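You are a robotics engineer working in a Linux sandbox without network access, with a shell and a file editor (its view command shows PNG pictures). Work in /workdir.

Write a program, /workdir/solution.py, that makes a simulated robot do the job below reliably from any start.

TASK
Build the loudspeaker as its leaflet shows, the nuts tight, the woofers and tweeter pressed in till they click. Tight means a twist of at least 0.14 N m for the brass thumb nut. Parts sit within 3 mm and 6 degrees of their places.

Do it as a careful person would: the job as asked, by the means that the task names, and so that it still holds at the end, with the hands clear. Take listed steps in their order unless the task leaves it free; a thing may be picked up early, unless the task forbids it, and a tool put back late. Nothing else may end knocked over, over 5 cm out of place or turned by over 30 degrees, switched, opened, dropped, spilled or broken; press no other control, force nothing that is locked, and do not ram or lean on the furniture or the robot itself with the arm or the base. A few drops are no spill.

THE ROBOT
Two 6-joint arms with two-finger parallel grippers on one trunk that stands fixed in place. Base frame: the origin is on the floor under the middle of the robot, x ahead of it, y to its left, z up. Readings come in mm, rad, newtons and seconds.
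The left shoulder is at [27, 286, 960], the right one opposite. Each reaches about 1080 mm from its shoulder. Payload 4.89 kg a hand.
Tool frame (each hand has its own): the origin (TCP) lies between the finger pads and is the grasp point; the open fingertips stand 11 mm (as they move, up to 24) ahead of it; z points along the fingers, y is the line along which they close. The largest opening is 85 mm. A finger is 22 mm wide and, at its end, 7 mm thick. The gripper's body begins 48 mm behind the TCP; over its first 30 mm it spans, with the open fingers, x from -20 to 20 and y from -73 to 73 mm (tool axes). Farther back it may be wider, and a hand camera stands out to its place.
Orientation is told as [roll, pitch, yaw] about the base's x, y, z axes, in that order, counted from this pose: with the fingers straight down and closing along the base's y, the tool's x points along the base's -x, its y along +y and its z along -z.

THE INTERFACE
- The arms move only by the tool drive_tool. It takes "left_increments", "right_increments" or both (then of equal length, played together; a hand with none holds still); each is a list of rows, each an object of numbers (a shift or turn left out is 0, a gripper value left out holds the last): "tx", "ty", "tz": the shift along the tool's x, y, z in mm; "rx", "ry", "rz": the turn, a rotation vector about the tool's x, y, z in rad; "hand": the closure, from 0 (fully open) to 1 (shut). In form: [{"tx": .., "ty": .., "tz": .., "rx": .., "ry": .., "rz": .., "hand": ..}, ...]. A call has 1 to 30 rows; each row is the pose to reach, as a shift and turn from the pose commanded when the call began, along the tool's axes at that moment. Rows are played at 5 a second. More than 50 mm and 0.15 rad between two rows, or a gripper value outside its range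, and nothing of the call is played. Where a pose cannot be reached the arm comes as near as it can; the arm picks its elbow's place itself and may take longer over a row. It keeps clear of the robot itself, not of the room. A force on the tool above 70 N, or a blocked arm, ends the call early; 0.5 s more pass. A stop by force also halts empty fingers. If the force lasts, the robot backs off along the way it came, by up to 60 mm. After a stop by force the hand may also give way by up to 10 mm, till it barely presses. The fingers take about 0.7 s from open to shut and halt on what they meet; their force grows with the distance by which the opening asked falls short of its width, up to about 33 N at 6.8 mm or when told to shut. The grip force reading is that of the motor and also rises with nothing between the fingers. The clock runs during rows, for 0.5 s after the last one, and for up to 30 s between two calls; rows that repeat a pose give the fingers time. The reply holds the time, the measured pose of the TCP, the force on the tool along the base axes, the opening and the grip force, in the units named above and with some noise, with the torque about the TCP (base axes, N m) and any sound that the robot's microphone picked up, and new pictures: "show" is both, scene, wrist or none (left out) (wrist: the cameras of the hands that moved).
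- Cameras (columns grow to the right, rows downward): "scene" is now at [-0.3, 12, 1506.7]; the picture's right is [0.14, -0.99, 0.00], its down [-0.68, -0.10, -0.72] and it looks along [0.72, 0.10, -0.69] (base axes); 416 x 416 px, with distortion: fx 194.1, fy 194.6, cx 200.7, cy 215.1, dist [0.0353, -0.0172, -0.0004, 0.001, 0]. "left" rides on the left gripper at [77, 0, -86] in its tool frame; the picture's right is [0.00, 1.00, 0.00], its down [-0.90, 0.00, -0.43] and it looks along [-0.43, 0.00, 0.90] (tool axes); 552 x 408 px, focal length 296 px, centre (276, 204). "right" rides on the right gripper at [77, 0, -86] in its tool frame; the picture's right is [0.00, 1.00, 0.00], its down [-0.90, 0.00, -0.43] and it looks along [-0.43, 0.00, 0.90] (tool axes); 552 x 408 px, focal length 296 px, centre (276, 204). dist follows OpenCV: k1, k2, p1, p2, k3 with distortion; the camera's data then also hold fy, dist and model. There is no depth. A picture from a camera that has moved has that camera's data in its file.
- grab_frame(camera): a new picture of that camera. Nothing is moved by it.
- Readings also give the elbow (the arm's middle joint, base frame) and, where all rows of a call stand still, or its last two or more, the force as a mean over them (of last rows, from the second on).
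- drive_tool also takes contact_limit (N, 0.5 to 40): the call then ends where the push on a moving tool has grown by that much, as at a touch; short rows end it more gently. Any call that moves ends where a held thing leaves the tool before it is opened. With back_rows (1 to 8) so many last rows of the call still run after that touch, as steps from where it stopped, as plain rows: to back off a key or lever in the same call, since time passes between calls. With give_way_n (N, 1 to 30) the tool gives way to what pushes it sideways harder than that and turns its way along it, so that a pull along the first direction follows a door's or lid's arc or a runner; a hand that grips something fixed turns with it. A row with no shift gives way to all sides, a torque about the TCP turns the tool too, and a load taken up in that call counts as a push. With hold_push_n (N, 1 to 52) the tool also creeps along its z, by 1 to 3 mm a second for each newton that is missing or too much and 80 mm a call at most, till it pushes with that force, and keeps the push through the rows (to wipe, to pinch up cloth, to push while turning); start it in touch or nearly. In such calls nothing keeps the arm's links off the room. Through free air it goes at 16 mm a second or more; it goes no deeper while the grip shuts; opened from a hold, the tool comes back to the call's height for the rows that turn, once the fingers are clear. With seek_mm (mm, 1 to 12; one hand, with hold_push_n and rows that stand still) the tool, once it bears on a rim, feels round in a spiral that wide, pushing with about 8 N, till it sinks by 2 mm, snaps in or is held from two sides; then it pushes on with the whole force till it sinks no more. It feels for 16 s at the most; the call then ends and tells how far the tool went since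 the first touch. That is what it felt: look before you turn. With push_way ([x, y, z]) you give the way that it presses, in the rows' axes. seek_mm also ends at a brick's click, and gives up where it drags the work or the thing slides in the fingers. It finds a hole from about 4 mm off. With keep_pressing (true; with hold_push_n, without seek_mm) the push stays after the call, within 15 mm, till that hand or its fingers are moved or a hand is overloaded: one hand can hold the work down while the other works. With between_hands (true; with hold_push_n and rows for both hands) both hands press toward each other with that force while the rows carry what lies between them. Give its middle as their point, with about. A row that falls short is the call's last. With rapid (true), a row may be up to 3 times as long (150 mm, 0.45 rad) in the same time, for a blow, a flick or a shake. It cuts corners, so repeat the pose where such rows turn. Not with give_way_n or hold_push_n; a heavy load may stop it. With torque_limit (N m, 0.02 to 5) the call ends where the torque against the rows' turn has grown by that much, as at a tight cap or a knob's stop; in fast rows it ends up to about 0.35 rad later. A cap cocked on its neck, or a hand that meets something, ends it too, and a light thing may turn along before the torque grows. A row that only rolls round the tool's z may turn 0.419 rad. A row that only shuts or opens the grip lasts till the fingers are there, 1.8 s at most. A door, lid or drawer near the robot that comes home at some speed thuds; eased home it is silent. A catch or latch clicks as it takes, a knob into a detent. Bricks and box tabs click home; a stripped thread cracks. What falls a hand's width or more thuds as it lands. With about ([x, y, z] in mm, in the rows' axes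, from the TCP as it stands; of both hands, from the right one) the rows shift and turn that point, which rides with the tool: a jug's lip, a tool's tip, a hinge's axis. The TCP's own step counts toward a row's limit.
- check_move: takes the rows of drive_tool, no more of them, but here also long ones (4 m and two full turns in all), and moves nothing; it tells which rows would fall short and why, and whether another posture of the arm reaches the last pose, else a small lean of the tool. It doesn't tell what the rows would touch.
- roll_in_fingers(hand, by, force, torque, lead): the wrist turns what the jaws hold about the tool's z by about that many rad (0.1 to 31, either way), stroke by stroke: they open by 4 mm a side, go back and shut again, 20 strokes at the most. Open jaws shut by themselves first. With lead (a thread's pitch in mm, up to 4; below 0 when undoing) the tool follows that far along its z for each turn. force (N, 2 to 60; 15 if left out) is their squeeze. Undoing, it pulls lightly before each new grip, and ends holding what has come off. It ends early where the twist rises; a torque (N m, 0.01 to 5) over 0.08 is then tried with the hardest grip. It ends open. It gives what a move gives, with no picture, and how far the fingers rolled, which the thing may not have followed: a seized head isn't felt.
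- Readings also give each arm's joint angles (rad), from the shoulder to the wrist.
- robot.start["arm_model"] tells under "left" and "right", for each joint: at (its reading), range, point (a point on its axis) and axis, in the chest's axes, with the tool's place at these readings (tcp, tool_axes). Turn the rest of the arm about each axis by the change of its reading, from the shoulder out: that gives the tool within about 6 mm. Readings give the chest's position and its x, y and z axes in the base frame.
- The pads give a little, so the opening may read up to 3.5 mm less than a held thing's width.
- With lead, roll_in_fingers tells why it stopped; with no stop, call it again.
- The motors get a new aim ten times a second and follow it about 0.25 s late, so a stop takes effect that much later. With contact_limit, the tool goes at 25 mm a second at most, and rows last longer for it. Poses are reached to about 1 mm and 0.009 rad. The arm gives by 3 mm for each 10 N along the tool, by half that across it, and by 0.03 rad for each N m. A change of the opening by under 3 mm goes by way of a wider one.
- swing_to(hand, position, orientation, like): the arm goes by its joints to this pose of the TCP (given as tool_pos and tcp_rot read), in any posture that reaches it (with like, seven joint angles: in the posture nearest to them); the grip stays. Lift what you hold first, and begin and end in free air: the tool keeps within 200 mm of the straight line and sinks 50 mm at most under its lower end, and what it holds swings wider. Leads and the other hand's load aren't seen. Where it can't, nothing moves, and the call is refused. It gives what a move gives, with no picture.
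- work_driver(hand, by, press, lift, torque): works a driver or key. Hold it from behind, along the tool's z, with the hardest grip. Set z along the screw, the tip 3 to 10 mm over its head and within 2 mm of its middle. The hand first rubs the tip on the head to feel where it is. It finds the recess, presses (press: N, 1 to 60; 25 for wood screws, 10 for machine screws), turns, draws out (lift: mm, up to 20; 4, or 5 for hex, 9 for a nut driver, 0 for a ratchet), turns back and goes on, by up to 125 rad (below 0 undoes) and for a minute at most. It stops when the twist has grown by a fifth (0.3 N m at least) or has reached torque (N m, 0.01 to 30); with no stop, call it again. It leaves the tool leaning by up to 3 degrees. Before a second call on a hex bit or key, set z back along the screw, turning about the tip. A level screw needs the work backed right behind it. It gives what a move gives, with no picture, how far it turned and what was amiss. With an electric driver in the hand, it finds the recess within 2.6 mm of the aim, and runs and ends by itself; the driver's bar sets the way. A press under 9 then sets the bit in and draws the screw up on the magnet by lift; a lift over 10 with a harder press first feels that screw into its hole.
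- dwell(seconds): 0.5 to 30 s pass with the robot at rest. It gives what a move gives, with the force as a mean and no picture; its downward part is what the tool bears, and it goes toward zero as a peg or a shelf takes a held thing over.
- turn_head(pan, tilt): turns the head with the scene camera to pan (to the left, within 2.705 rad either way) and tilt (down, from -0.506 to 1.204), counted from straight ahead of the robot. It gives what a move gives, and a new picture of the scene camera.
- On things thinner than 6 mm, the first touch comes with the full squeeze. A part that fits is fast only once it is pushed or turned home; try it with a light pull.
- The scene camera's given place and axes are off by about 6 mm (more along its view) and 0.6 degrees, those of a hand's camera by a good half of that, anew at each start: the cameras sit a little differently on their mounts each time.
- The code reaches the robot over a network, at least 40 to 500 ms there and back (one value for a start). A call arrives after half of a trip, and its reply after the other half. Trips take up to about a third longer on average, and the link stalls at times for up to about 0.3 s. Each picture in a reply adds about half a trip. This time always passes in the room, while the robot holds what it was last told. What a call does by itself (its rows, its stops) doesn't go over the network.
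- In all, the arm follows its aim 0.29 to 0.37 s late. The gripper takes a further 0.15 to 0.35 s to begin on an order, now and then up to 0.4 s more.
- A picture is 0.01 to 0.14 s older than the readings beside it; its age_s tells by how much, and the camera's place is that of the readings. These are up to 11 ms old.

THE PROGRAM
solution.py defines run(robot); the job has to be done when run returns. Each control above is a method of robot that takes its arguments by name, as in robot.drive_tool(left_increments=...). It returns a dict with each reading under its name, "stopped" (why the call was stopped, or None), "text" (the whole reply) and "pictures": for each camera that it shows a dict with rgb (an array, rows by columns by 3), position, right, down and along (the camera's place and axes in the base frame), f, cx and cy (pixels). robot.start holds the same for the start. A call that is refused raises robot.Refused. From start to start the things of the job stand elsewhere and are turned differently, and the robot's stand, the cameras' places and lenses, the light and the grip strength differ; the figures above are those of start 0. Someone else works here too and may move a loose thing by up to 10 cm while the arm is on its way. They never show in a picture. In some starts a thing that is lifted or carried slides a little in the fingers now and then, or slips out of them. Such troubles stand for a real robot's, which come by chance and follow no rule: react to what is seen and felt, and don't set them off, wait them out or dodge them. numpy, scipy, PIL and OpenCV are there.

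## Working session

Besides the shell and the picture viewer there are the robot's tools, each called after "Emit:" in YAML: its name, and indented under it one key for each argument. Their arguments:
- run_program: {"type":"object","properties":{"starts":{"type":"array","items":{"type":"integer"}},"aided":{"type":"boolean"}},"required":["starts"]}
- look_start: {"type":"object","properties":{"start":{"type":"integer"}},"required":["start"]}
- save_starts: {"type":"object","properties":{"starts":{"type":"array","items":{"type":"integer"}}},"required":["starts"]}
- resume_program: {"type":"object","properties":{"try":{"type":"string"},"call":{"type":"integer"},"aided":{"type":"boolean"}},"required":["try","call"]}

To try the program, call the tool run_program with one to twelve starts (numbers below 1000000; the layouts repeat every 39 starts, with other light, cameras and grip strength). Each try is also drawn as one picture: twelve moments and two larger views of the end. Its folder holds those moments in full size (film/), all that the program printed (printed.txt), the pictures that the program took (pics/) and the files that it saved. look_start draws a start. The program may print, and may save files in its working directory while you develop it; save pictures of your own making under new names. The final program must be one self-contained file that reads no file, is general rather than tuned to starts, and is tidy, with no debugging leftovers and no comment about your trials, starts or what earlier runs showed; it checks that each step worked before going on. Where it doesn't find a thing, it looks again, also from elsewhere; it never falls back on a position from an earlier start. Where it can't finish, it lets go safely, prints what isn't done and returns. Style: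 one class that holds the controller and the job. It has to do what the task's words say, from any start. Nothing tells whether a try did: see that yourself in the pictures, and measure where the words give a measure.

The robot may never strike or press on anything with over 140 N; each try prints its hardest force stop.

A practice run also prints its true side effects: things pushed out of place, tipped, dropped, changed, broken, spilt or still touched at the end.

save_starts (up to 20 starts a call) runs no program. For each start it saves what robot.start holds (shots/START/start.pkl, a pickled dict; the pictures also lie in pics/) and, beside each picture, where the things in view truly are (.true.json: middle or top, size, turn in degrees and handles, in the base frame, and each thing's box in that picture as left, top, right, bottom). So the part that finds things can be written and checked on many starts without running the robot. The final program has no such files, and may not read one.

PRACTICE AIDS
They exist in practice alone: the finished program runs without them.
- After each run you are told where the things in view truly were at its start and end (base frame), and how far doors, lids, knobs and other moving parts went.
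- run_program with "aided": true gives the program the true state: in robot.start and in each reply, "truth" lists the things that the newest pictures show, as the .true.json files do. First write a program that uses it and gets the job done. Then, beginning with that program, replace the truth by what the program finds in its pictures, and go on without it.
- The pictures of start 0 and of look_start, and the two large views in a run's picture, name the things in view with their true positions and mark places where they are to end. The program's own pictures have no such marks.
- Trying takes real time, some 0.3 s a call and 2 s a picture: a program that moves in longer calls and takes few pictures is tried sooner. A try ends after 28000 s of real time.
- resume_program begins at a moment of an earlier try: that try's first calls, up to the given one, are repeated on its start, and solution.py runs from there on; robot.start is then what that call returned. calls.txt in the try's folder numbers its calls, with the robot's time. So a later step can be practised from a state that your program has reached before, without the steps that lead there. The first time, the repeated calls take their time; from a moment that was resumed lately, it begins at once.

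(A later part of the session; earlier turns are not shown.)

View /workdir/v/a.png

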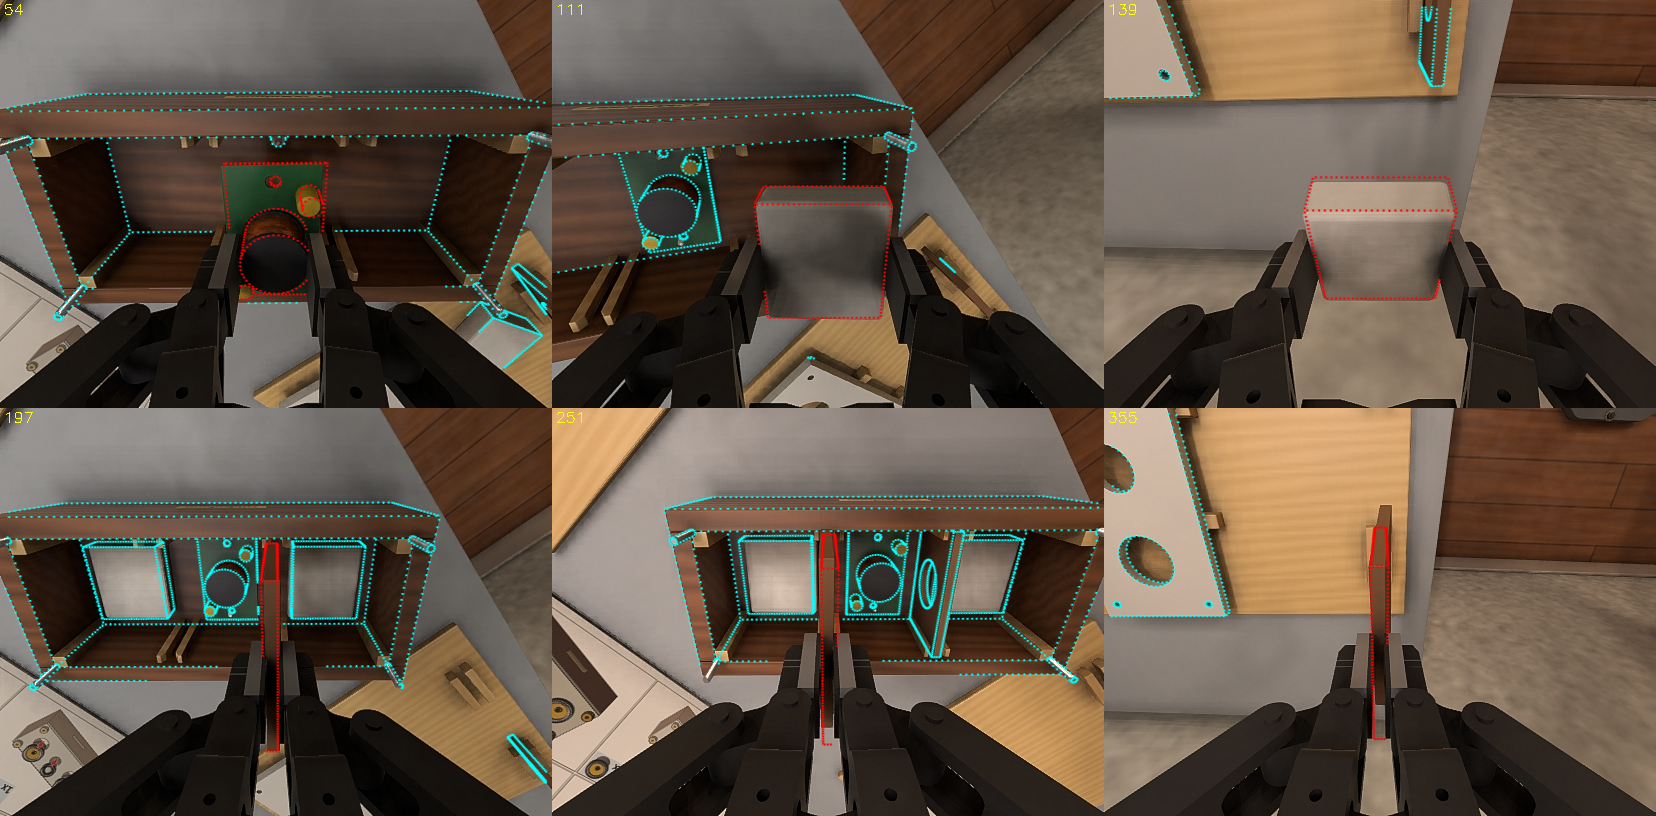

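```bash
cd /workdir; wc -l src/*; cat src/a_geometry.py src/b_solids.py src/c_parts.py
```

```text
  190 src/a_geometry.py
  111 src/b_solids.py
  145 src/c_parts.py
  181 src/d_vision.py
  165 src/e_finding.py
  181 src/f_planning.py
  557 src/g_builder.py
 1530 total
"""Builds the loudspeaker of the leaflet: crossover, pads, braces, baffle, thumb nuts, drivers.

Lengths are in mm, angles in rad, forces in N. A pose is a pair (position, rotation matrix).
"""
import functools
import itertools
import math
import re
from types import SimpleNamespace

import cv2
import numpy as np
from scipy.spatial import ConvexHull
from scipy.spatial.transform import Rotation

SIDES = (-1, 1)
UP = np.array([0.0, 0.0, 1.0])
FINGERS_DOWN = np.diag([-1.0, 1.0, -1.0])
CAMERA_AT = np.array([76.8, 0.0, -85.8])
CAMERA_AXES = np.array([[0.0, 1.0, 0.0], [-0.9026, 0.0, -0.4305], [-0.4305, 0.0, 0.9026]]).T
SIGHT_LEAN = 0.27  # from the tool's z to the middle of what the camera sees past the fingers
ARM_SPAN = 817.0
ROLL_RANGE = 2.95
MOUNT_SLACK = np.array([4.0, 4.0, 4.0, 0.01, 0.01, 0.01])
TABLE = 740.0
FARTHEST = 1160.0
CELL = 3.0
LEAST_MATCH = 0.4
EASY_REACH = 888.0
CLEAR_HEIGHT = TABLE + 110.0
HOVER = 40.0
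STEEPEST = 0.95
PITCHES = np.arange(-6, 7) * 0.15
OPEN = 85.0
WORK_DEPTH = 370.0  # from the table's front edge; the leaflet stands behind
NUDGES = [(0, 0, 0)] + [(size * x, size * y, 0) for size in (0.7, 1.5) for x, y in ((1, 0), (-1, 0), (0, 1), (0, -1))]
NUT_PITCH = 0.8
NUT_TORQUE = 0.2
AT_REST = (np.zeros(3), np.eye(3))


# ---------------------------------------------------------------- geometry

def norm(v):
    return float(np.linalg.norm(v))


def unit(v):
    return np.asarray(v, float) / max(norm(v), 1e-12)


def wrap(angle, period=2 * math.pi):
    return (angle + period / 2) % period - period / 2


def turn(vector):
    """Rotation matrix of a rotation vector."""
    return cv2.Rodrigues(np.asarray(vector, float))[0]


def turn_vector(rot):
    return Rotation.from_matrix(rot).as_rotvec()


def spin(yaw):
    c, s = math.cos(yaw), math.sin(yaw)
    return np.array([[c, -s, 0.0], [s, c, 0.0], [0.0, 0.0, 1.0]])


def flat_pose(x, y, z, yaw=0.0):
    return np.array([x, y, z], float), spin(yaw)


def compose(a, b):
    return a[0] + a[1] @ b[0], a[1] @ b[1]


def inverse(a):
    return -a[1].T @ a[0], a[1].T


def shifted(pose, by):
    return pose[0] + by, pose[1]


def to_world(pose, points):
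    return np.asarray(points, float) @ pose[1].T + pose[0]


def to_local(pose, points):
    return (np.asarray(points, float) - pose[0]) @ pose[1]


def tilt_of(rot):
    """Angle between a frame's z and the vertical."""
    return math.acos(min(1.0, max(-1.0, rot[2, 2])))


def yaw_and_tilt(rot):
    """Splits a rotation into a yaw, followed by a tilt given as a level rotation vector."""
    axis = np.array([-rot[1, 2], rot[0, 2], 0.0])
    tilt = (unit(axis) if norm(axis) > 1e-9 else np.array([1.0, 0.0, 0.0])) * tilt_of(rot)
    level = turn(-tilt) @ rot
    return math.atan2(level[1, 0], level[0, 0]), tilt


def yaw_of(rot):
    return yaw_and_tilt(rot)[0]


def row_of(step):
    """A row of drive_tool for a pose in the tool's frame."""
    return dict(zip(("tx", "ty", "tz", "rx", "ry", "rz"), map(float, [*step[0], *turn_vector(step[1])])))


# ---------------------------------------------------------------- arm and gripper

def hand_of(name, side, wall):
    """One arm with its camera. wall is a pose whose y points to the wall that its links must stay short of."""
    return SimpleNamespace(name=name, side=side, shoulder=np.array([60.0, 420.0 * side, 960.0]), wall=wall,
                           mount=np.zeros(6), grey=np.zeros(3))


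def arm_state(hand, pose):
    """For a tool pose: the reach to spare, the room to the wall, the wrist's roll and the arm's azimuth."""
    x_axis, z_axis = pose[1][:, 0], pose[1][:, 2]
    wrist = pose[0] - 242.0 * z_axis - hand.shoulder
    radius = max(math.hypot(wrist[0], wrist[1]), 135.0)
    azimuth = math.atan2(wrist[1], wrist[0]) + hand.side * math.asin(134.0 / radius)
    across = np.array([-math.sin(azimuth), math.cos(azimuth), 0.0])
    ahead = unit([-z_axis[2] * across[1], z_axis[2] * across[0], z_axis[0] * across[1] - z_axis[1] * across[0]])
    forearm = wrist - 100.0 * ahead + hand.side * 134.0 * across
    links = to_local(hand.wall, [hand.shoulder + forearm, pose[0] - 100.0 * z_axis + 20.0 * x_axis])[:, 1]
    return SimpleNamespace(spare=min(ARM_SPAN - norm(forearm), norm(forearm) - 220.0, radius - 250.0),
                           room=min(-links - (46.0, 70.0)), azimuth=azimuth,
                           roll=math.atan2(-pose[1][:, 1] @ ahead, -x_axis @ ahead))


def reachable(hand, pose, spare=6.0):
    arm = arm_state(hand, pose)
    return arm.spare > spare and arm.room > 0 and abs(arm.roll) < ROLL_RANGE


def pulled_in(hand, pose):
    """The pose, shifted toward the shoulder as far as the arm needs."""
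    inward = unit((hand.shoulder - pose[0]) * [1, 1, 0])
    for _ in range(60):
        if arm_state(hand, pose).spare > 6:
            break
        pose = shifted(pose, 3 * inward)
    return pose


def within_reach(hand, points, spare=0.0):
    """Whether a hand comes down straight on these places."""
    return np.linalg.norm((points - hand.shoulder)[..., :2], axis=-1) < EASY_REACH - spare


def nearer_hand(hands, point):
    return min(hands, key=lambda hand: norm((point - hand.shoulder)[:2]))


def heading_to(hand, point):
    way = point - hand.shoulder
    return math.atan2(way[1], way[0])


def tip_length(width):
    """How far the fingertips stand ahead of the TCP at an opening."""
    return float(np.interp(width, [0, 21, 42.5, 53, 64.4, 75, 85], [23.9, 24.0, 22.0, 20.2, 17.7, 14.6, 10.7]))


def viewing_pose(target, distance, heading, lean):
    """Tool pose whose camera looks at target, along heading, leaning by lean from straight down."""
    rot = spin(heading) @ turn([0.0, SIGHT_LEAN - lean, 0.0]) @ FINGERS_DOWN
    along = spin(heading) @ np.array([math.sin(lean), 0.0, -math.cos(lean)])
    return np.asarray(target, float) - distance * along - rot @ CAMERA_AT, rot


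def route(hand, start, goal, step):
    """Poses from start to goal on a straight line, rolling the way that the wrist allows."""
    yaw0, tilt0 = yaw_and_tilt(start[1] @ FINGERS_DOWN)
    yaw1, tilt1 = yaw_and_tilt(goal[1] @ FINGERS_DOWN)
    before, after = arm_state(hand, start), arm_state(hand, goal)
    swing = after.roll + after.azimuth - before.roll - before.azimuth
    swing += wrap(yaw1 - yaw0 - swing)
    count = max(1, math.ceil(norm(goal[0] - start[0]) / step), math.ceil(math.hypot(swing, norm(tilt1 - tilt0)) / 0.125))
    return [(start[0] + k * (goal[0] - start[0]),
             turn(tilt0 + k * (tilt1 - tilt0)) @ spin(yaw0 + k * swing) @ FINGERS_DOWN)
            for k in np.arange(1, count + 1) / count]


# ---------------------------------------------------------------- solids

def block(x, y, z, hollows=(), drawn=True):
    """A box, given by its three ranges. Its edges are looked for in pictures if it is drawn."""
    ranges = np.sort(np.array([x, y, z], float), axis=1)
    return SimpleNamespace(round=False, axes=[0, 1, 2], middle=ranges.mean(1), half=np.ptp(ranges, axis=1) / 2,
                           hollows=hollows, drawn=drawn)


def drum(diameter, z, at=(0.0, 0.0), hollows=(), drawn=True, axes=(0, 1, 2)):
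    """A cylinder. Its own x, y and z run along the given axes of the thing."""
    solid = block(*[(c - diameter / 2, c + diameter / 2) for c in at], z, hollows, drawn)
    solid.round, solid.axes = True, list(axes)
    return solid


def ring(diameter, z):
    """A circle that is only seen."""
    return drum(diameter, (z, z))


def solid_distance(solid, points):
    """Signed distance of points from a solid."""
    off = np.abs(points[..., solid.axes] - solid.middle)
    if solid.round:
        off = np.stack([np.hypot(off[..., 0], off[..., 1]), off[..., 2]], -1) - solid.half[1:]
    else:
        off = off - solid.half
    distance = np.linalg.norm(np.maximum(off, 0.0), axis=-1) + np.minimum(off.max(-1), 0.0)
    for hollow in solid.hollows:
        distance = np.maximum(distance, -solid_distance(hollow, points))
    return distance


def ray_span(solid, points, ways):
    """Where rays enter and leave a solid, hollows aside."""
    start, way = points[:, solid.axes] - solid.middle, ways[:, solid.axes] + 1e-9
    a, b = (-solid.half - start) / way, (solid.half - start) / way
    enter, leave = np.minimum(a, b).max(1), np.maximum(a, b).min(1)
    if solid.round:
        square = (way[:, :2] ** 2).sum(1)
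        nearest = -(start[:, :2] * way[:, :2]).sum(1) / square
        chord = np.sqrt(np.maximum(nearest ** 2 - ((start[:, :2] ** 2).sum(1) - solid.half[0] ** 2) / square, 0.0))
        enter, leave = np.maximum(enter, nearest - chord), np.minimum(leave, nearest + chord)
    return np.maximum(enter, 0.0), leave


def hidden(solids, points, eye):
    """Which points the solids hide from the eye."""
    ways = eye - points
    ways /= np.linalg.norm(ways, axis=1, keepdims=True)
    blocked = np.zeros(len(points), bool)
    for solid in solids:
        enter, leave = ray_span(solid, points, ways)
        through = leave - enter
        for hollow in solid.hollows:
            a, b = ray_span(hollow, points, ways)
            through -= np.maximum(np.minimum(b, leave) - np.maximum(a, enter), 0.0)
        blocked |= through > 0.3
    return blocked


def solid_edges(solid, eye, spacing, parent=None):
    """Points on the edges of a solid and its hollows, with their tangents, outlines for this eye included."""
    half, middle = solid.half, solid.middle
    low, high = middle[2] - half[2], middle[2] + half[2]
    if parent is not None:
        centre, reach = parent.middle[solid.axes[2]], parent.half[solid.axes[2]]
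        low, high = max(low, centre - reach), min(high, centre + reach)
    lines, edges = [], []
    if solid.round:
        angles = np.linspace(0, 2 * math.pi, max(10, round(2 * math.pi * half[0] / spacing)), endpoint=False)
        outward = np.stack([np.cos(angles), np.sin(angles), 0 * angles], 1)
        edges = [(half[0] * outward + [*middle[:2], z], np.cross(UP, outward)) for z in {low, high}]
        off = (eye[solid.axes] - middle)[:2]
        if parent is None and norm(off) > half[0]:
            for side in (-1, 1):
                angle = math.atan2(off[1], off[0]) + side * math.acos(half[0] / norm(off))
                foot = middle[:2] + half[0] * np.array([math.cos(angle), math.sin(angle)])
                lines.append(([*foot, low], [*foot, high]))
    else:
        feet = middle[:2] + half[:2] * np.array([[1, 1], [-1, 1], [-1, -1], [1, -1]])
        for a, b in zip(feet, np.roll(feet, 1, 0)):
            lines += [([*a, low], [*b, low]), ([*a, high], [*b, high]), ([*a, low], [*a, high])]
    for a, b in np.unique(np.reshape(lines, (-1, 2, 3)), axis=0):
        count = round(norm(b - a) / spacing)
        shares = (np.arange(count)[:, None] + 0.5) / max(count, 1)
        edges.append((a + shares * (b - a), np.tile(unit(b - a), (count, 1))))
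    back = np.argsort(solid.axes)
    edges = [(points[:, back], tangents[:, back]) for points, tangents in edges]
    return edges + [edge for hollow in solid.hollows if hollow.drawn
                    for edge in solid_edges(hollow, eye, spacing, solid)]


def finger_solids(width):
    """Palm and fingers at an opening, in the tool's frame."""
    tip, inner = tip_length(width), width / 2
    solids = [block((-20, 20), (-38, 38), (-80, -48))]
    for side in SIDES:
        solids += [block((-11, 11), (side * inner, side * (inner + 7)), (tip - 38, tip)),
                   block((-8, 8), (side * (inner + 7), side * (inner + 14.5)), (tip - 38, tip - 5)),
                   block((-19, 19), (side * (inner - 1), side * (inner + 31)), (-58, tip - 40))]
    return solids


def hand_solids():
    """Knuckles, body, wrist, camera and plug, in the tool's frame."""
    return [block((-19, 19), (-70, 70), (-95, -56)), drum(76, (-170, -80)), drum(100, (-300, -170)),
            block((30, 92), (-15, 15), (-118, -85)), block((-56, 0), (-25, 25), (-122, -84))]


# ---------------------------------------------------------------- the parts

def kind_of(name, solids, **facts):
    """A kind of thing. Its frame lies in the middle of its underside.

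    count: how many there are
    colour, patch, patch_z: the patch of colour by which it is found from above
    rests: the heights over the table at which it may stand
    lying: the tilts at which it can lie, apart from upright
    stand: what it rests on at first, and what stays behind
    grips: the ways to hold it
    seats: its places in the cabinet's frame
    entry: from how far above its seat it may catch on something
    proud: how far above its seat it rests until it is turned or pressed home
    lean: how far it is tipped on its inner edge when let go, so that the hand clears the wall
    rim: the opening at which the fingertips meet its rim, and the rim's height
    """
    kind = SimpleNamespace(name=name, solids=solids, count=1, spacing=2.0, round=False, rests=(0, 8), lying=(),
                           stand=None, proud=0.0, lean=0.0, rim=None)
    vars(kind).update(facts)
    kind.points = np.vstack([edge[0] for solid in solids for edge in solid_edges(solid, 1e4 * UP, 5.0)])
    kind.middle, kind.half = (kind.points.min(0) + kind.points.max(0)) / 2, np.ptp(kind.points, axis=0) / 2
    kind.radius = np.linalg.norm(kind.points - kind.middle, axis=1).max()
    return kind


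def grips_at(centre, width, depth, yaws, fitting=True):
    """Grips round a centre, with the fingertips so deep past it. A fitting grip suits the part's seat."""
    return [SimpleNamespace(centre=np.array(centre, float), width=width, depth=depth, yaw=yaw, fitting=fitting)
            for yaw in yaws]


ALONG_X, ALONG_Y = (math.pi / 2, -math.pi / 2), (0.0, math.pi)
ALL_ROUND = np.arange(24) * math.pi / 12
STUDS = [(112.5, 42.5), (-112.5, -42.5), (112.5, -42.5), (-112.5, 42.5)]
BOX = [block((-125, 125), (-55, 55), (0, 74), [block((-113.2, 113.2), (-43.2, 43.2), (12, 200))])]
BAFFLE_HOLES = [drum(44.7, (-200, 200), (72 * side, 0)) for side in SIDES] + [drum(32.7, (-200, 200))]

TABLE_TOP = kind_of(
    "table", [block((0, 0), (-611, 611), (0, 0))] + [block((0, 500), (611 * side,) * 2, (0, 0)) for side in SIDES],
    spacing=8.0)
CABINET = kind_of(
    "cabinet", BOX + [drum(3.6, (74, 96), at) for at in STUDS] + [drum(9.4, (12, 16), (0, 28 * side)) for side in SIDES],
    spacing=4.0, colour="brown", patch=(250, 110), patch_z=60, rests=(0,),
    grips=[grip for side in SIDES for x in (0, 65, -65) for grip in grips_at((x, 49 * side, 66), 12, 12, ALONG_Y)]
    + [grip for side in SIDES for grip in grips_at((119 * side, 0, 66), 12, 12, ALONG_X)])
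CLOSED_CABINET = kind_of(
    "cabinet", BOX + [block((-125, 125), (-55, 55), (74, 82.8), BAFFLE_HOLES)] + [drum(3.6, (83, 96), at) for at in STUDS],
    spacing=4.0, colour="pale", patch=(250, 110), patch_z=83, rests=(0,))
BOARD = kind_of(
    "board", [block((-155, 155), (-135, 135), (0, 8))],
    count=2, spacing=5.0, colour="wood", patch=(310, 270), patch_z=8, rests=(0,))
CROSSOVER = kind_of(
    "crossover board",
    [block((-22, 22), (-36.1, 36.1), (0, 1.2), [drum(4.6, (-9, 9), (0, 28 * side)) for side in SIDES]),
     drum(29.5, (1.2, 23.7))] + [drum(8.5, (1.2, 15), (15 * side, 22 * side)) for side in SIDES],
    colour="green", patch=(44, 72), patch_z=6, lying=(1.9, 3.14),
    grips=grips_at((0, 0, 17), 29.5, 6, ALONG_X) + grips_at((0, 0, 17), 29.5, 6, ALL_ROUND, False),
    seats=[(0, 0, 16)], entry=58)
PAD = kind_of(
    "damping pad", [block((-25.5, 25.5), (-28.5, 28.5), (0.8, 18.8))],
    count=2, colour="pale", patch=(52, 58), patch_z=22, lying=(1.57,),
    grips=grips_at((0, 0, 14), 52, 4, ALONG_X) + grips_at((0, 0, 14), 58, 4, ALONG_Y, False),
    seats=[(74.7 * side, 0, 12) for side in SIDES], entry=62, lean=0.3)
BRACE = kind_of(
    "brace", [block((-2.9, 2.9), (-42.1, 42.1), (0.3, 59.6), [drum(34.3, (-50, 50), (0, 30), axes=(1, 2, 0))])],
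    count=2, spacing=1.5, colour="brown", patch=(14, 84), patch_z=50, rests=(8,), lying=(1.57,),
    stand=kind_of("holder", [block((3.5 * side, 12 * side), (-26, 26), (0, 10)) for side in SIDES]),
    grips=grips_at((0, 0, 53), 6, 7, ALONG_X), seats=[(36 * side, 0, 12) for side in SIDES], entry=62)
BAFFLE = kind_of(
    "baffle", [block((-125, 125), (-55, 55), (0, 8.8), BAFFLE_HOLES + [drum(5.7, (-50, 50), at) for at in STUDS])],
    spacing=4.0, colour="pale", patch=(250, 110), patch_z=27, rests=(20, 0, 8),
    stand=kind_of("rails", [block((30 * side, 42 * side), (-66, 66), (-12, 0)) for side in SIDES]),
    grips=[grip for side in SIDES for grip in grips_at((32.3 * side, 0, 4.4), 39.5, 7.4, ALONG_X)],
    seats=[(0, 0, 74)], entry=22)
NUT = kind_of(
    "thumb nut", [drum(20.8, (3.8, 12.7), hollows=[drum(5, (-9, 20))]), drum(14, (0, 3.8))],
    count=4, spacing=1.2, round=True, colour="brass", patch=(21, 21), patch_z=14, lying=(0.85, 1.57, 3.14),
    grips=grips_at((0, 0, 8.3), 22, 3.3, ALL_ROUND), seats=[(*at, 83) for at in STUDS], entry=13, proud=6.0)
TWEETER = kind_of(
    "tweeter",
    [drum(41.6, (18, 25.4), hollows=[drum(33, (0, 50), drawn=False)]), drum(28, (0, 17)), ring(32.6, 26.6), ring(17, 22.4)],
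    round=True, colour="black", patch=(40, 40), patch_z=24, lying=(1.15, 3.14),
    grips=grips_at((0, 0, 22), 42, 3.2, ALL_ROUND), seats=[(0, 0, 66.8)], entry=17, proud=1.0, rim=(30, 26.6))
WOOFER = kind_of(
    "woofer",
    [drum(55.8, (28, 35.4), hollows=[drum(47, (0, 50), drawn=False)]), drum(40, (0, 27)),
     ring(46.8, 36.4), ring(37.3, 33.9), ring(13.4, 28.9)],
    count=2, round=True, colour="driver", patch=(54, 54), patch_z=32, lying=(1.26, 3.14),
    grips=grips_at((0, 0, 32), 56, 3.2, ALL_ROUND), seats=[(72 * side, 0, 57) for side in SIDES], entry=27, proud=1.0,
    rim=(44, 36.4))
LEAFLET_ORDER = (CROSSOVER, PAD, BRACE, BAFFLE, NUT, TWEETER, WOOFER)
SEARCH_ORDER = (BAFFLE, CROSSOVER, BRACE, WOOFER, TWEETER, PAD, NUT)

OPEN_FINGERS = kind_of("fingers", [face for side in SIDES for face in (
    block((11, 11), (44.1 * side, 49.2 * side), (-26.7, 7.9)),
    block((-10.6, 11), (42.5 * side, 42.5 * side), (-26.7, 10.7)))], spacing=1.0)


@functools.lru_cache(None)
def gripper_kind(width, whole):
    return kind_of("gripper", finger_solids(width) + (hand_solids() if whole else []))


def thing_at(kind, pose):
    return SimpleNamespace(kind=kind, pose=pose, seen=0, match=0.0, score=0.0)


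def gripper_at(pose, width, whole=True):
    return thing_at(gripper_kind(round(width), whole), pose)


def middle_of(thing):
    return to_world(thing.pose, thing.kind.middle)


def points_of(thing):
    return to_world(thing.pose, thing.kind.points)


def lowest(thing):
    return points_of(thing)[:, 2].min()


def without(things, thing):
    return [other for other in things if other is not thing]


def of_kind(things, kind):
    return [thing for thing in things if thing.kind is kind]


def outside(things, places):
    """How far places lie outside the outline that spans some things, seen from above."""
    sides = ConvexHull(np.vstack([points_of(thing)[:, :2] for thing in things])).equations
    return functools.reduce(np.maximum, (places[..., :2] @ side[:2] + side[2] for side in sides))


def resting(kind, place, level, rot):
    """The pose of a part that lies on a level, with its middle over a place."""
    offset = rot @ kind.middle
    sunk = (kind.points @ rot[2]).min() - kind.points[:, 2].min()
    return np.array([place[0] - offset[0], place[1] - offset[1], level - sunk]), rot
```

```bash
cd /workdir; cat src/d_vision.py src/e_finding.py
```

```text
# ---------------------------------------------------------------- fitting things to pictures

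def camera_of(picture):
    """The camera's pose, with what is known of the way it sits on its mount."""
    mount = picture.hand.mount
    return compose(picture.tool, (CAMERA_AT + CAMERA_AXES @ mount[:3], CAMERA_AXES @ turn(mount[3:])))


def project(picture, points):
    local = to_local(camera_of(picture), points)
    return local[..., :2] / np.maximum(local[..., 2:], 1.0) * picture.focal + picture.centre


def in_frame(picture, pixels, margin):
    return np.all((pixels > margin) & (pixels < np.array(picture.smooth.shape[1::-1]) - 1 - margin), axis=-1)


def sample(image, pixels):
    pixels = pixels.astype(np.float32)
    return cv2.remap(image, pixels[..., 0], pixels[..., 1], cv2.INTER_LINEAR, borderMode=cv2.BORDER_REPLICATE)


def picture_of(shot, hand, tool, width):
    """A hand camera's picture. Its mask, clear, leaves out the fingers."""
    picture = SimpleNamespace(hand=hand, tool=tool, focal=shot["f"], centre=np.array([shot["cx"], shot["cy"]]) - 0.5,
                              smooth=cv2.GaussianBlur(shot["rgb"].astype(np.float32), (0, 0), 0.6))
    picture.clear = np.ones(picture.smooth.shape[:2], np.float32)
    for solid in finger_solids(width):
        corners = solid.middle + (solid.half + 1.5) * np.array(list(itertools.product(SIDES, repeat=3)))
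        blank_out(picture.clear, picture, to_world(tool, corners))
    return picture


def blank_out(mask, picture, points):
    """Clears the pixels of a mask that the hull of some points covers."""
    points = points[to_local(camera_of(picture), points)[:, 2] > 15]
    if len(points):
        outline = cv2.convexHull(project(picture, points).round().astype(np.int32))
        cv2.fillConvexPoly(mask, outline, 0.0)
        cv2.polylines(mask, [outline], True, 0.0, 4)


def changed(picture, **changes):
    return SimpleNamespace(**{**vars(picture), **changes})


def seen_edges(thing, picture, others=()):
    """Points and tangents, in its own frame, of the edges of a thing that a picture should show."""
    eye = camera_of(picture)[0]
    own_eye = to_local(thing.pose, eye)
    edges = [edge for solid in thing.kind.solids if solid.drawn for edge in solid_edges(solid, own_eye, thing.kind.spacing)]
    points, tangents = (np.concatenate(part) for part in zip(*edges))
    world = to_world(thing.pose, points)
    pixels = project(picture, world)
    seen = in_frame(picture, pixels, 5) & (sample(picture.clear, pixels[None])[0] > 0.99)
    if seen.any():
        seen &= ~hidden(thing.kind.solids, points, own_eye)
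        for other in others:
            seen &= ~hidden(other.kind.solids, to_local(other.pose, world), to_local(other.pose, eye))
    return points[seen], tangents[seen]


def match_edges(pose, picture, edges, reach):
    """Looks across each edge point, within reach pixels, for a step in colour.

    Gives how far off the step lies, how clear it is, and how the point's pixel moves across
    the edge with a shift and turn of the thing, and of the camera.
    """
    camera = camera_of(picture)
    world = to_world(pose, edges[0])
    local, tangents = to_local(camera, world), edges[1] @ pose[1].T @ camera[1]
    flat = local[:, :2] / local[:, 2:]
    along = tangents[:, :2] - flat * tangents[:, 2:]
    along /= np.linalg.norm(along, axis=1, keepdims=True) + 1e-9
    across = along[:, ::-1] * [1, -1]
    steps = np.arange(-reach - 1.0, reach + 1.01, 0.5)
    line = (flat * picture.focal + picture.centre)[:, None] + steps[:, None] * across[:, None]
    colours = sum(sample(picture.smooth, line + side * along[:, None]) for side in (-1.2, 0.0, 1.2)) / 3
    slope = np.linalg.norm(colours[:, 2:] - colours[:, :-2], axis=-1)
    before, peak, after = slope[:, :-2], slope[:, 1:-1], slope[:, 2:]
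    contrast = peak / (colours[:, 2:-2].mean(-1) + 40.0)
    clarity = np.where((peak >= before) & (peak > after), contrast ** 2 / (contrast ** 2 + 0.06 ** 2), 0.0)
    pick = np.arange(len(peak)), (clarity * np.sqrt(np.sqrt(contrast)) * np.exp(-(steps[2:-2] / reach) ** 2)).argmax(1)
    offset = steps[2:-2][pick[1]] + 0.25 * (after - before)[pick] / np.maximum((2 * peak - before - after)[pick], 1e-6)
    gradient = picture.focal / local[:, 2:] * np.column_stack([across, -(across * flat).sum(1)])
    push = gradient @ camera[1].T
    return SimpleNamespace(offset=np.clip(offset, -reach, reach), clarity=clarity[pick], profile=clarity,
                           by_thing=np.hstack([push, np.cross(world - pose[0], push)]),
                           by_camera=-np.hstack([gradient, np.cross(local, gradient)]))


def weights_of(match, reach):
    return match.clarity / (1 + (match.offset / (0.25 * reach)) ** 2) ** 2


def moved(pose, step):
    return pose[0] + step[:3], turn(step[3:]) @ pose[1]


def pose_gap(a, b):
    return np.concatenate([a[0] - b[0], turn_vector(a[1] @ b[1].T)])


def views_of(thing, pictures, others):
    views = [(picture, seen_edges(thing, picture, others)) for picture in pictures]
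    return [(picture, edges) for picture, edges in views if len(edges[0]) > 3]


def sweep(pose, views, spread, reach=30):
    """Tries many poses around one, and gives that whose edges meet most steps in colour."""
    matches = [match_edges(pose, picture, edges, reach) for picture, edges in views]
    profile = np.vstack([match.profile for match in matches]).astype(np.float32)
    rates = np.vstack([match.by_thing for match in matches])
    some = slice(None, None, 1 + len(rates) // 500)
    profile, rates = profile[some], rates[some]
    trials = np.random.default_rng(0).standard_normal((2000, 6)) @ spread.T
    best = np.zeros((1, 6))
    for scale, blur in ((1.0, 5.0), (0.35, 3.0), (0.12, 2.0)):
        soft = np.minimum(cv2.GaussianBlur(profile, (31, 1), blur) * blur * 2.5, 1.0)
        steps = np.resize(best, trials.shape) + scale * trials
        places = np.clip(2 * (steps @ rates.T + reach) + 0.5, 0, soft.shape[1] - 1).astype(int)
        best = steps[np.argsort(-soft[np.arange(len(soft)), places].sum(1))[:20]]
    return moved(pose, best[0])


def fit(thing, pictures, slack, others=(), axes=np.eye(3), reaches=(3, 3, 2, 2), wide=True):
    """The thing, moved so that its edges lie on those of the pictures.

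    slack tells how far it may well shift and turn along the given axes. The result carries seen,
    the number of edge points in view, match, the share of them that was found, and score, which grows with both.
    """
    spread = np.kron(np.eye(2), axes) * slack
    stiffness = np.linalg.inv(spread @ spread.T)
    result = thing_at(thing.kind, thing.pose)
    views = views_of(result, pictures, others)
    if views and wide:
        result.pose = sweep(result.pose, views, spread)
        views = views_of(result, pictures, others)
    for reach in reaches:
        normal, pull = stiffness.copy(), -stiffness @ pose_gap(result.pose, thing.pose)
        for picture, edges in views:
            match = match_edges(result.pose, picture, edges, reach)
            weighted = match.by_thing.T * weights_of(match, reach)
            normal += weighted @ match.by_thing
            pull += weighted @ match.offset
        result.pose = moved(result.pose, np.linalg.solve(normal, pull))
    if views:
        matches = [match_edges(result.pose, picture, edges, 1.5) for picture, edges in views]
        found = np.concatenate([match.clarity * np.exp(-(match.offset / 1.1) ** 2) for match in matches])
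        result.seen = len(found)
        result.match = found.sum() / (len(found) + 12)
        result.score = (found - 0.3).sum() * thing.kind.spacing
    return result


def calibrate(sightings, hands, reaches):
    """Adjusts the cameras' mounts and the things' poses together, by the things' edges.

    Each sighting is a thing, how far it may shift and turn, and its views.
    """
    things = [thing for thing, _, _ in sightings]
    slack = np.concatenate([MOUNT_SLACK, MOUNT_SLACK] + [slack for _, slack, _ in sightings])
    total = np.concatenate([hand.mount for hand in hands] + [np.zeros(6 * len(things))])
    for reach in reaches:
        normal, pull = np.diag(slack ** -2.0), -total / slack ** 2
        for index, (thing, _, views) in enumerate(sightings):
            for picture, edges in views:
                match = match_edges(thing.pose, picture, edges, reach)
                columns = np.concatenate([6 * (picture.hand is hands[1]) + np.arange(6), 12 + 6 * index + np.arange(6)])
                rates = np.hstack([match.by_camera, match.by_thing])
                weighted = rates.T * weights_of(match, reach)
                normal[np.ix_(columns, columns)] += weighted @ rates
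                pull[columns] += weighted @ match.offset
        step = np.linalg.solve(normal, pull)
        total += step
        for hand, change in zip(hands, step.reshape(-1, 6)):
            hand.mount += change
        for thing, change in zip(things, step.reshape(-1, 6)[2:]):
            thing.pose = moved(thing.pose, change)


# ---------------------------------------------------------------- finding things by colour

def tones_of(smooth):
    """Redness, yellowness and brightness, as logarithms."""
    red, green, blue = np.moveaxis(np.log(smooth + 6.0), -1, 0)
    return np.stack([red - green, green - blue, green], -1)


def table_grey(pictures):
    """The tones of the commonest grey in a camera's pictures."""
    tones = np.vstack([tones_of(picture.smooth[:240:4, ::4]).reshape(-1, 3) for picture in pictures])
    tones, grey = tones[tones[:, 2] > 4.1], np.array([0.04, 0.07, 0.0])
    for radius in (0.2, 0.12, 0.07, 0.05, 0.04):
        distances = np.linalg.norm(tones[:, :2] - grey[:2], axis=1)
        grey = np.median(tones[distances <= max(radius, distances.min())], axis=0)
    return grey


def likeness(picture, colour):
    """How much each pixel looks like a colour, from 0 to 1."""
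    def ramp(values, low, high):
        return np.clip((values - low) / (high - low), 0.0, 1.0)

    red, yellow, light = np.moveaxis(tones_of(picture.smooth) - picture.hand.grey, -1, 0)
    tint = np.hypot(red, yellow)
    brass = ramp(yellow - red, 0.22, 0.6) * ramp(red, -0.17, -0.09)
    black = ramp(light, -0.4, -0.75) * ramp(tint, 0.3, 0.15)
    rules = dict(
        brass=lambda: brass, black=lambda: black, driver=lambda: np.maximum(brass, black),
        green=lambda: ramp(red, -0.08, -0.18),
        brown=lambda: ramp(red - 0.6 * yellow, 0.03, 0.09),
        pale=lambda: ramp(tint, 0.22, 0.15) * ramp(light, -0.4, -0.15) * ramp(red + yellow + 0.1 * light, 0.03, 0.07),
        wood=lambda: ramp(yellow, 0.15, 0.25) * ramp(red - 0.6 * yellow, 0.05, 0.02) * ramp(light, -0.9, -0.6))
    return rules[colour]().astype(np.float32)


def plan_grid(centre, half):
    steps = np.arange(-half, half + 1, CELL)
    return np.stack(np.meshgrid(centre[0] + steps, centre[1] + steps), -1)


def region_round(centre, half, bound=None, margin=0.0):
    """A square grid, and which of its cells are searched: those within a margin of the outline of bound."""
    grid = plan_grid(centre, half)
    searched = np.linalg.norm(grid, axis=-1) < FARTHEST
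    return grid, searched & (outside([bound], grid) < margin) if bound else searched


def plan_view(pictures, colour, grid, height, known):
    """For each cell of a level grid: its likeness to a colour, and whether it is seen past the known things."""
    points = np.dstack([grid, np.full(grid.shape[:2], height)])
    total, count = np.zeros((2, *grid.shape[:2]), np.float32)
    for picture in pictures:
        clear, eye = picture.clear.copy(), camera_of(picture)[0]
        for thing in known:
            blank_out(clear, picture, points_of(thing))
        pixels = np.clip(project(picture, points), -9, 9999)
        shown = sample(clear, pixels) * in_frame(picture, pixels, 1)
        shown *= np.linalg.norm(grid - eye[:2], axis=-1) < 1.5 * (eye[2] - height)
        total += shown * sample(likeness(picture, colour), pixels)
        count += shown
    return total / np.maximum(count, 1.0), np.minimum(count, 1.0)


def patches(kind, pictures, region, known, base):
    """Yields places and yaws at which the colour of a kind stands out in its shape, the clearest first."""
    grid, searched = region
    half = np.array(kind.patch) / 2
    alike, seen = plan_view(pictures, kind.colour, grid, base + kind.patch_z, known)
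    local = plan_grid((0, 0), CELL * math.ceil((norm(half) + 16) / CELL))
    best, best_yaw = np.full(alike.shape, -1.0), np.zeros(alike.shape)
    for yaw in [0.0] if kind.round else np.arange(0, math.pi, min(0.2, 9 / norm(half))):
        off = np.abs(local @ spin(yaw)[:2, :2])
        outside = np.linalg.norm(off, axis=-1) - half[0] if kind.round else (off - half).max(-1)
        inner, band = (mask.astype(np.float32) / mask.sum() for mask in (outside < 0, (outside > 4) & (outside < 16)))
        score = cv2.filter2D(alike + 0.3 * (1 - seen), -1, inner) - cv2.filter2D(alike + 0.6 * (1 - seen), -1, band)
        best_yaw[score > best] = yaw
        best = np.maximum(best, score)
    best[~searched | (cv2.filter2D(alike, -1, inner) < 0.1)] = -1.0
    while best.max() > 0.08:
        cell = np.unravel_index(best.argmax(), best.shape)
        yield grid[cell], best_yaw[cell]
        best[np.linalg.norm(grid - grid[cell], axis=-1) < 0.9 * half.max() + 6] = -1.0


def level_slack(shift, swing):
    """How far a thing that stands level may shift and turn."""
    return np.array([shift, shift, 0.01, 1e-4, 1e-4, swing])


def swing_of(kind, shift):
    """The turn about its own z that goes with a shift."""
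    return 1e-4 if kind.round else shift / kind.radius


def refit(thing, pictures, others, shift=1.5):
    """Fits a thing anew near its pose. One that stands level stays so."""
    swing = swing_of(thing.kind, shift)
    slack = level_slack(shift, swing) if is_level(thing) else np.array([shift, shift, shift, 0.06, 0.06, swing])
    return fit(thing, pictures, slack, others, thing.pose[1])


def is_level(thing):
    return tilt_of(thing.pose[1]) < 0.01


def settle(kind, place, yaw, pictures, others, base):
    """The thing of a kind that best explains the pictures near a place, however it lies there."""
    pictures = [picture for picture in pictures
                if in_frame(picture, project(picture, np.array([*place, base + kind.patch_z])), -kind.radius)]
    others = [other for other in others if norm(other.pose[0][:2] - place) < other.kind.radius + kind.radius + 70]
    shift = 3.0 + kind.radius / 25
    swing = swing_of(kind, shift)
    yaws = (yaw, yaw + math.pi / 2) if max(kind.patch) < 1.2 * min(kind.patch) and not kind.round else (yaw,)

    def tried(level, rot, slack):
        return fit(thing_at(kind, resting(kind, place, base + level, rot)), pictures, slack, others, rot)

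    def best_of(things):
        sound = [thing for thing in things if thing.match and base - 4 < lowest(thing) < base + max(kind.rests) + 6]
        return max(sound, key=lambda thing: thing.score, default=thing_at(kind, None))

    upright = best_of([tried(level, spin(yaw), level_slack(shift, swing)) for level in kind.rests for yaw in yaws])
    if kind.rests == (0,):
        return upright
    lean = min(0.13, 8 / kind.radius)
    tilted = [tried(np.median(kind.rests), spin(yaw), np.array([shift, shift, 4, lean, lean, swing])) for yaw in yaws]
    if upright.match < 0.7:
        if kind.round:
            rots = [spin(heading) @ turn([0, tilt, 0]) for tilt in kind.lying for heading in ALL_ROUND[::3 if tilt < 3 else 24]]
        else:
            rots = [spin(yaw + k * math.pi / 2) @ turn(side * tilt * axis) for tilt in kind.lying for k in (0, 1)
                    for axis in np.eye(3)[:2] for side in SIDES]
        tilted += [tried(4, rot, np.array([shift, shift, shift, 0.2, 0.2, swing])) for rot in rots]
    tilted = best_of(tilted)
    if tilted.match:
        tilted = best_of([tilted, refit(tilted, pictures, others)])
    return tilted if tilted.match and tilted.score > 1.08 * upright.score else upright


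def find(kind, pictures, region, known, wanted, fixtures=(), base=TABLE):
    """Up to so many things of a kind that the pictures show in a region, apart from the known ones."""
    found = []
    for place, yaw in itertools.islice(patches(kind, pictures, region, known, base), wanted and wanted + 3):
        if all(norm(place - middle_of(thing)[:2]) > kind.radius for thing in found):
            thing = settle(kind, place, yaw, pictures, [*known, *fixtures], base)
            if thing.match > LEAST_MATCH:
                found.append(thing)
        if sum(thing.match > 0.68 for thing in found) >= wanted:
            break
    found.sort(key=lambda thing: -thing.match)
    return [thing for index, thing in enumerate(found)
            if all(norm(middle_of(thing) - middle_of(other)) > kind.radius for other in found[:index])][:wanted]


def find_table(boards, pictures, others):
    """The table top, whose front edge runs along before the two boards; None if it is not seen there."""
    right, left = sorted((board.pose[0] for board in boards), key=lambda centre: math.atan2(centre[1], centre[0]))
    rot = spin(math.atan2(right[0] - left[0], left[1] - right[1]))
    guesses = [thing_at(TABLE_TOP, ((left + right) / 2 + rot @ (-205, aside, 0), rot)) for aside in (-35, 0, 35)]
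    table = max((fit(guess, pictures, [12, 14, 0.01, 1e-4, 1e-4, 0.03], others, rot, (8, 5, 3, 2)) for guess in guesses),
                key=lambda table: table.score)
    return table if table.match > LEAST_MATCH else None
```

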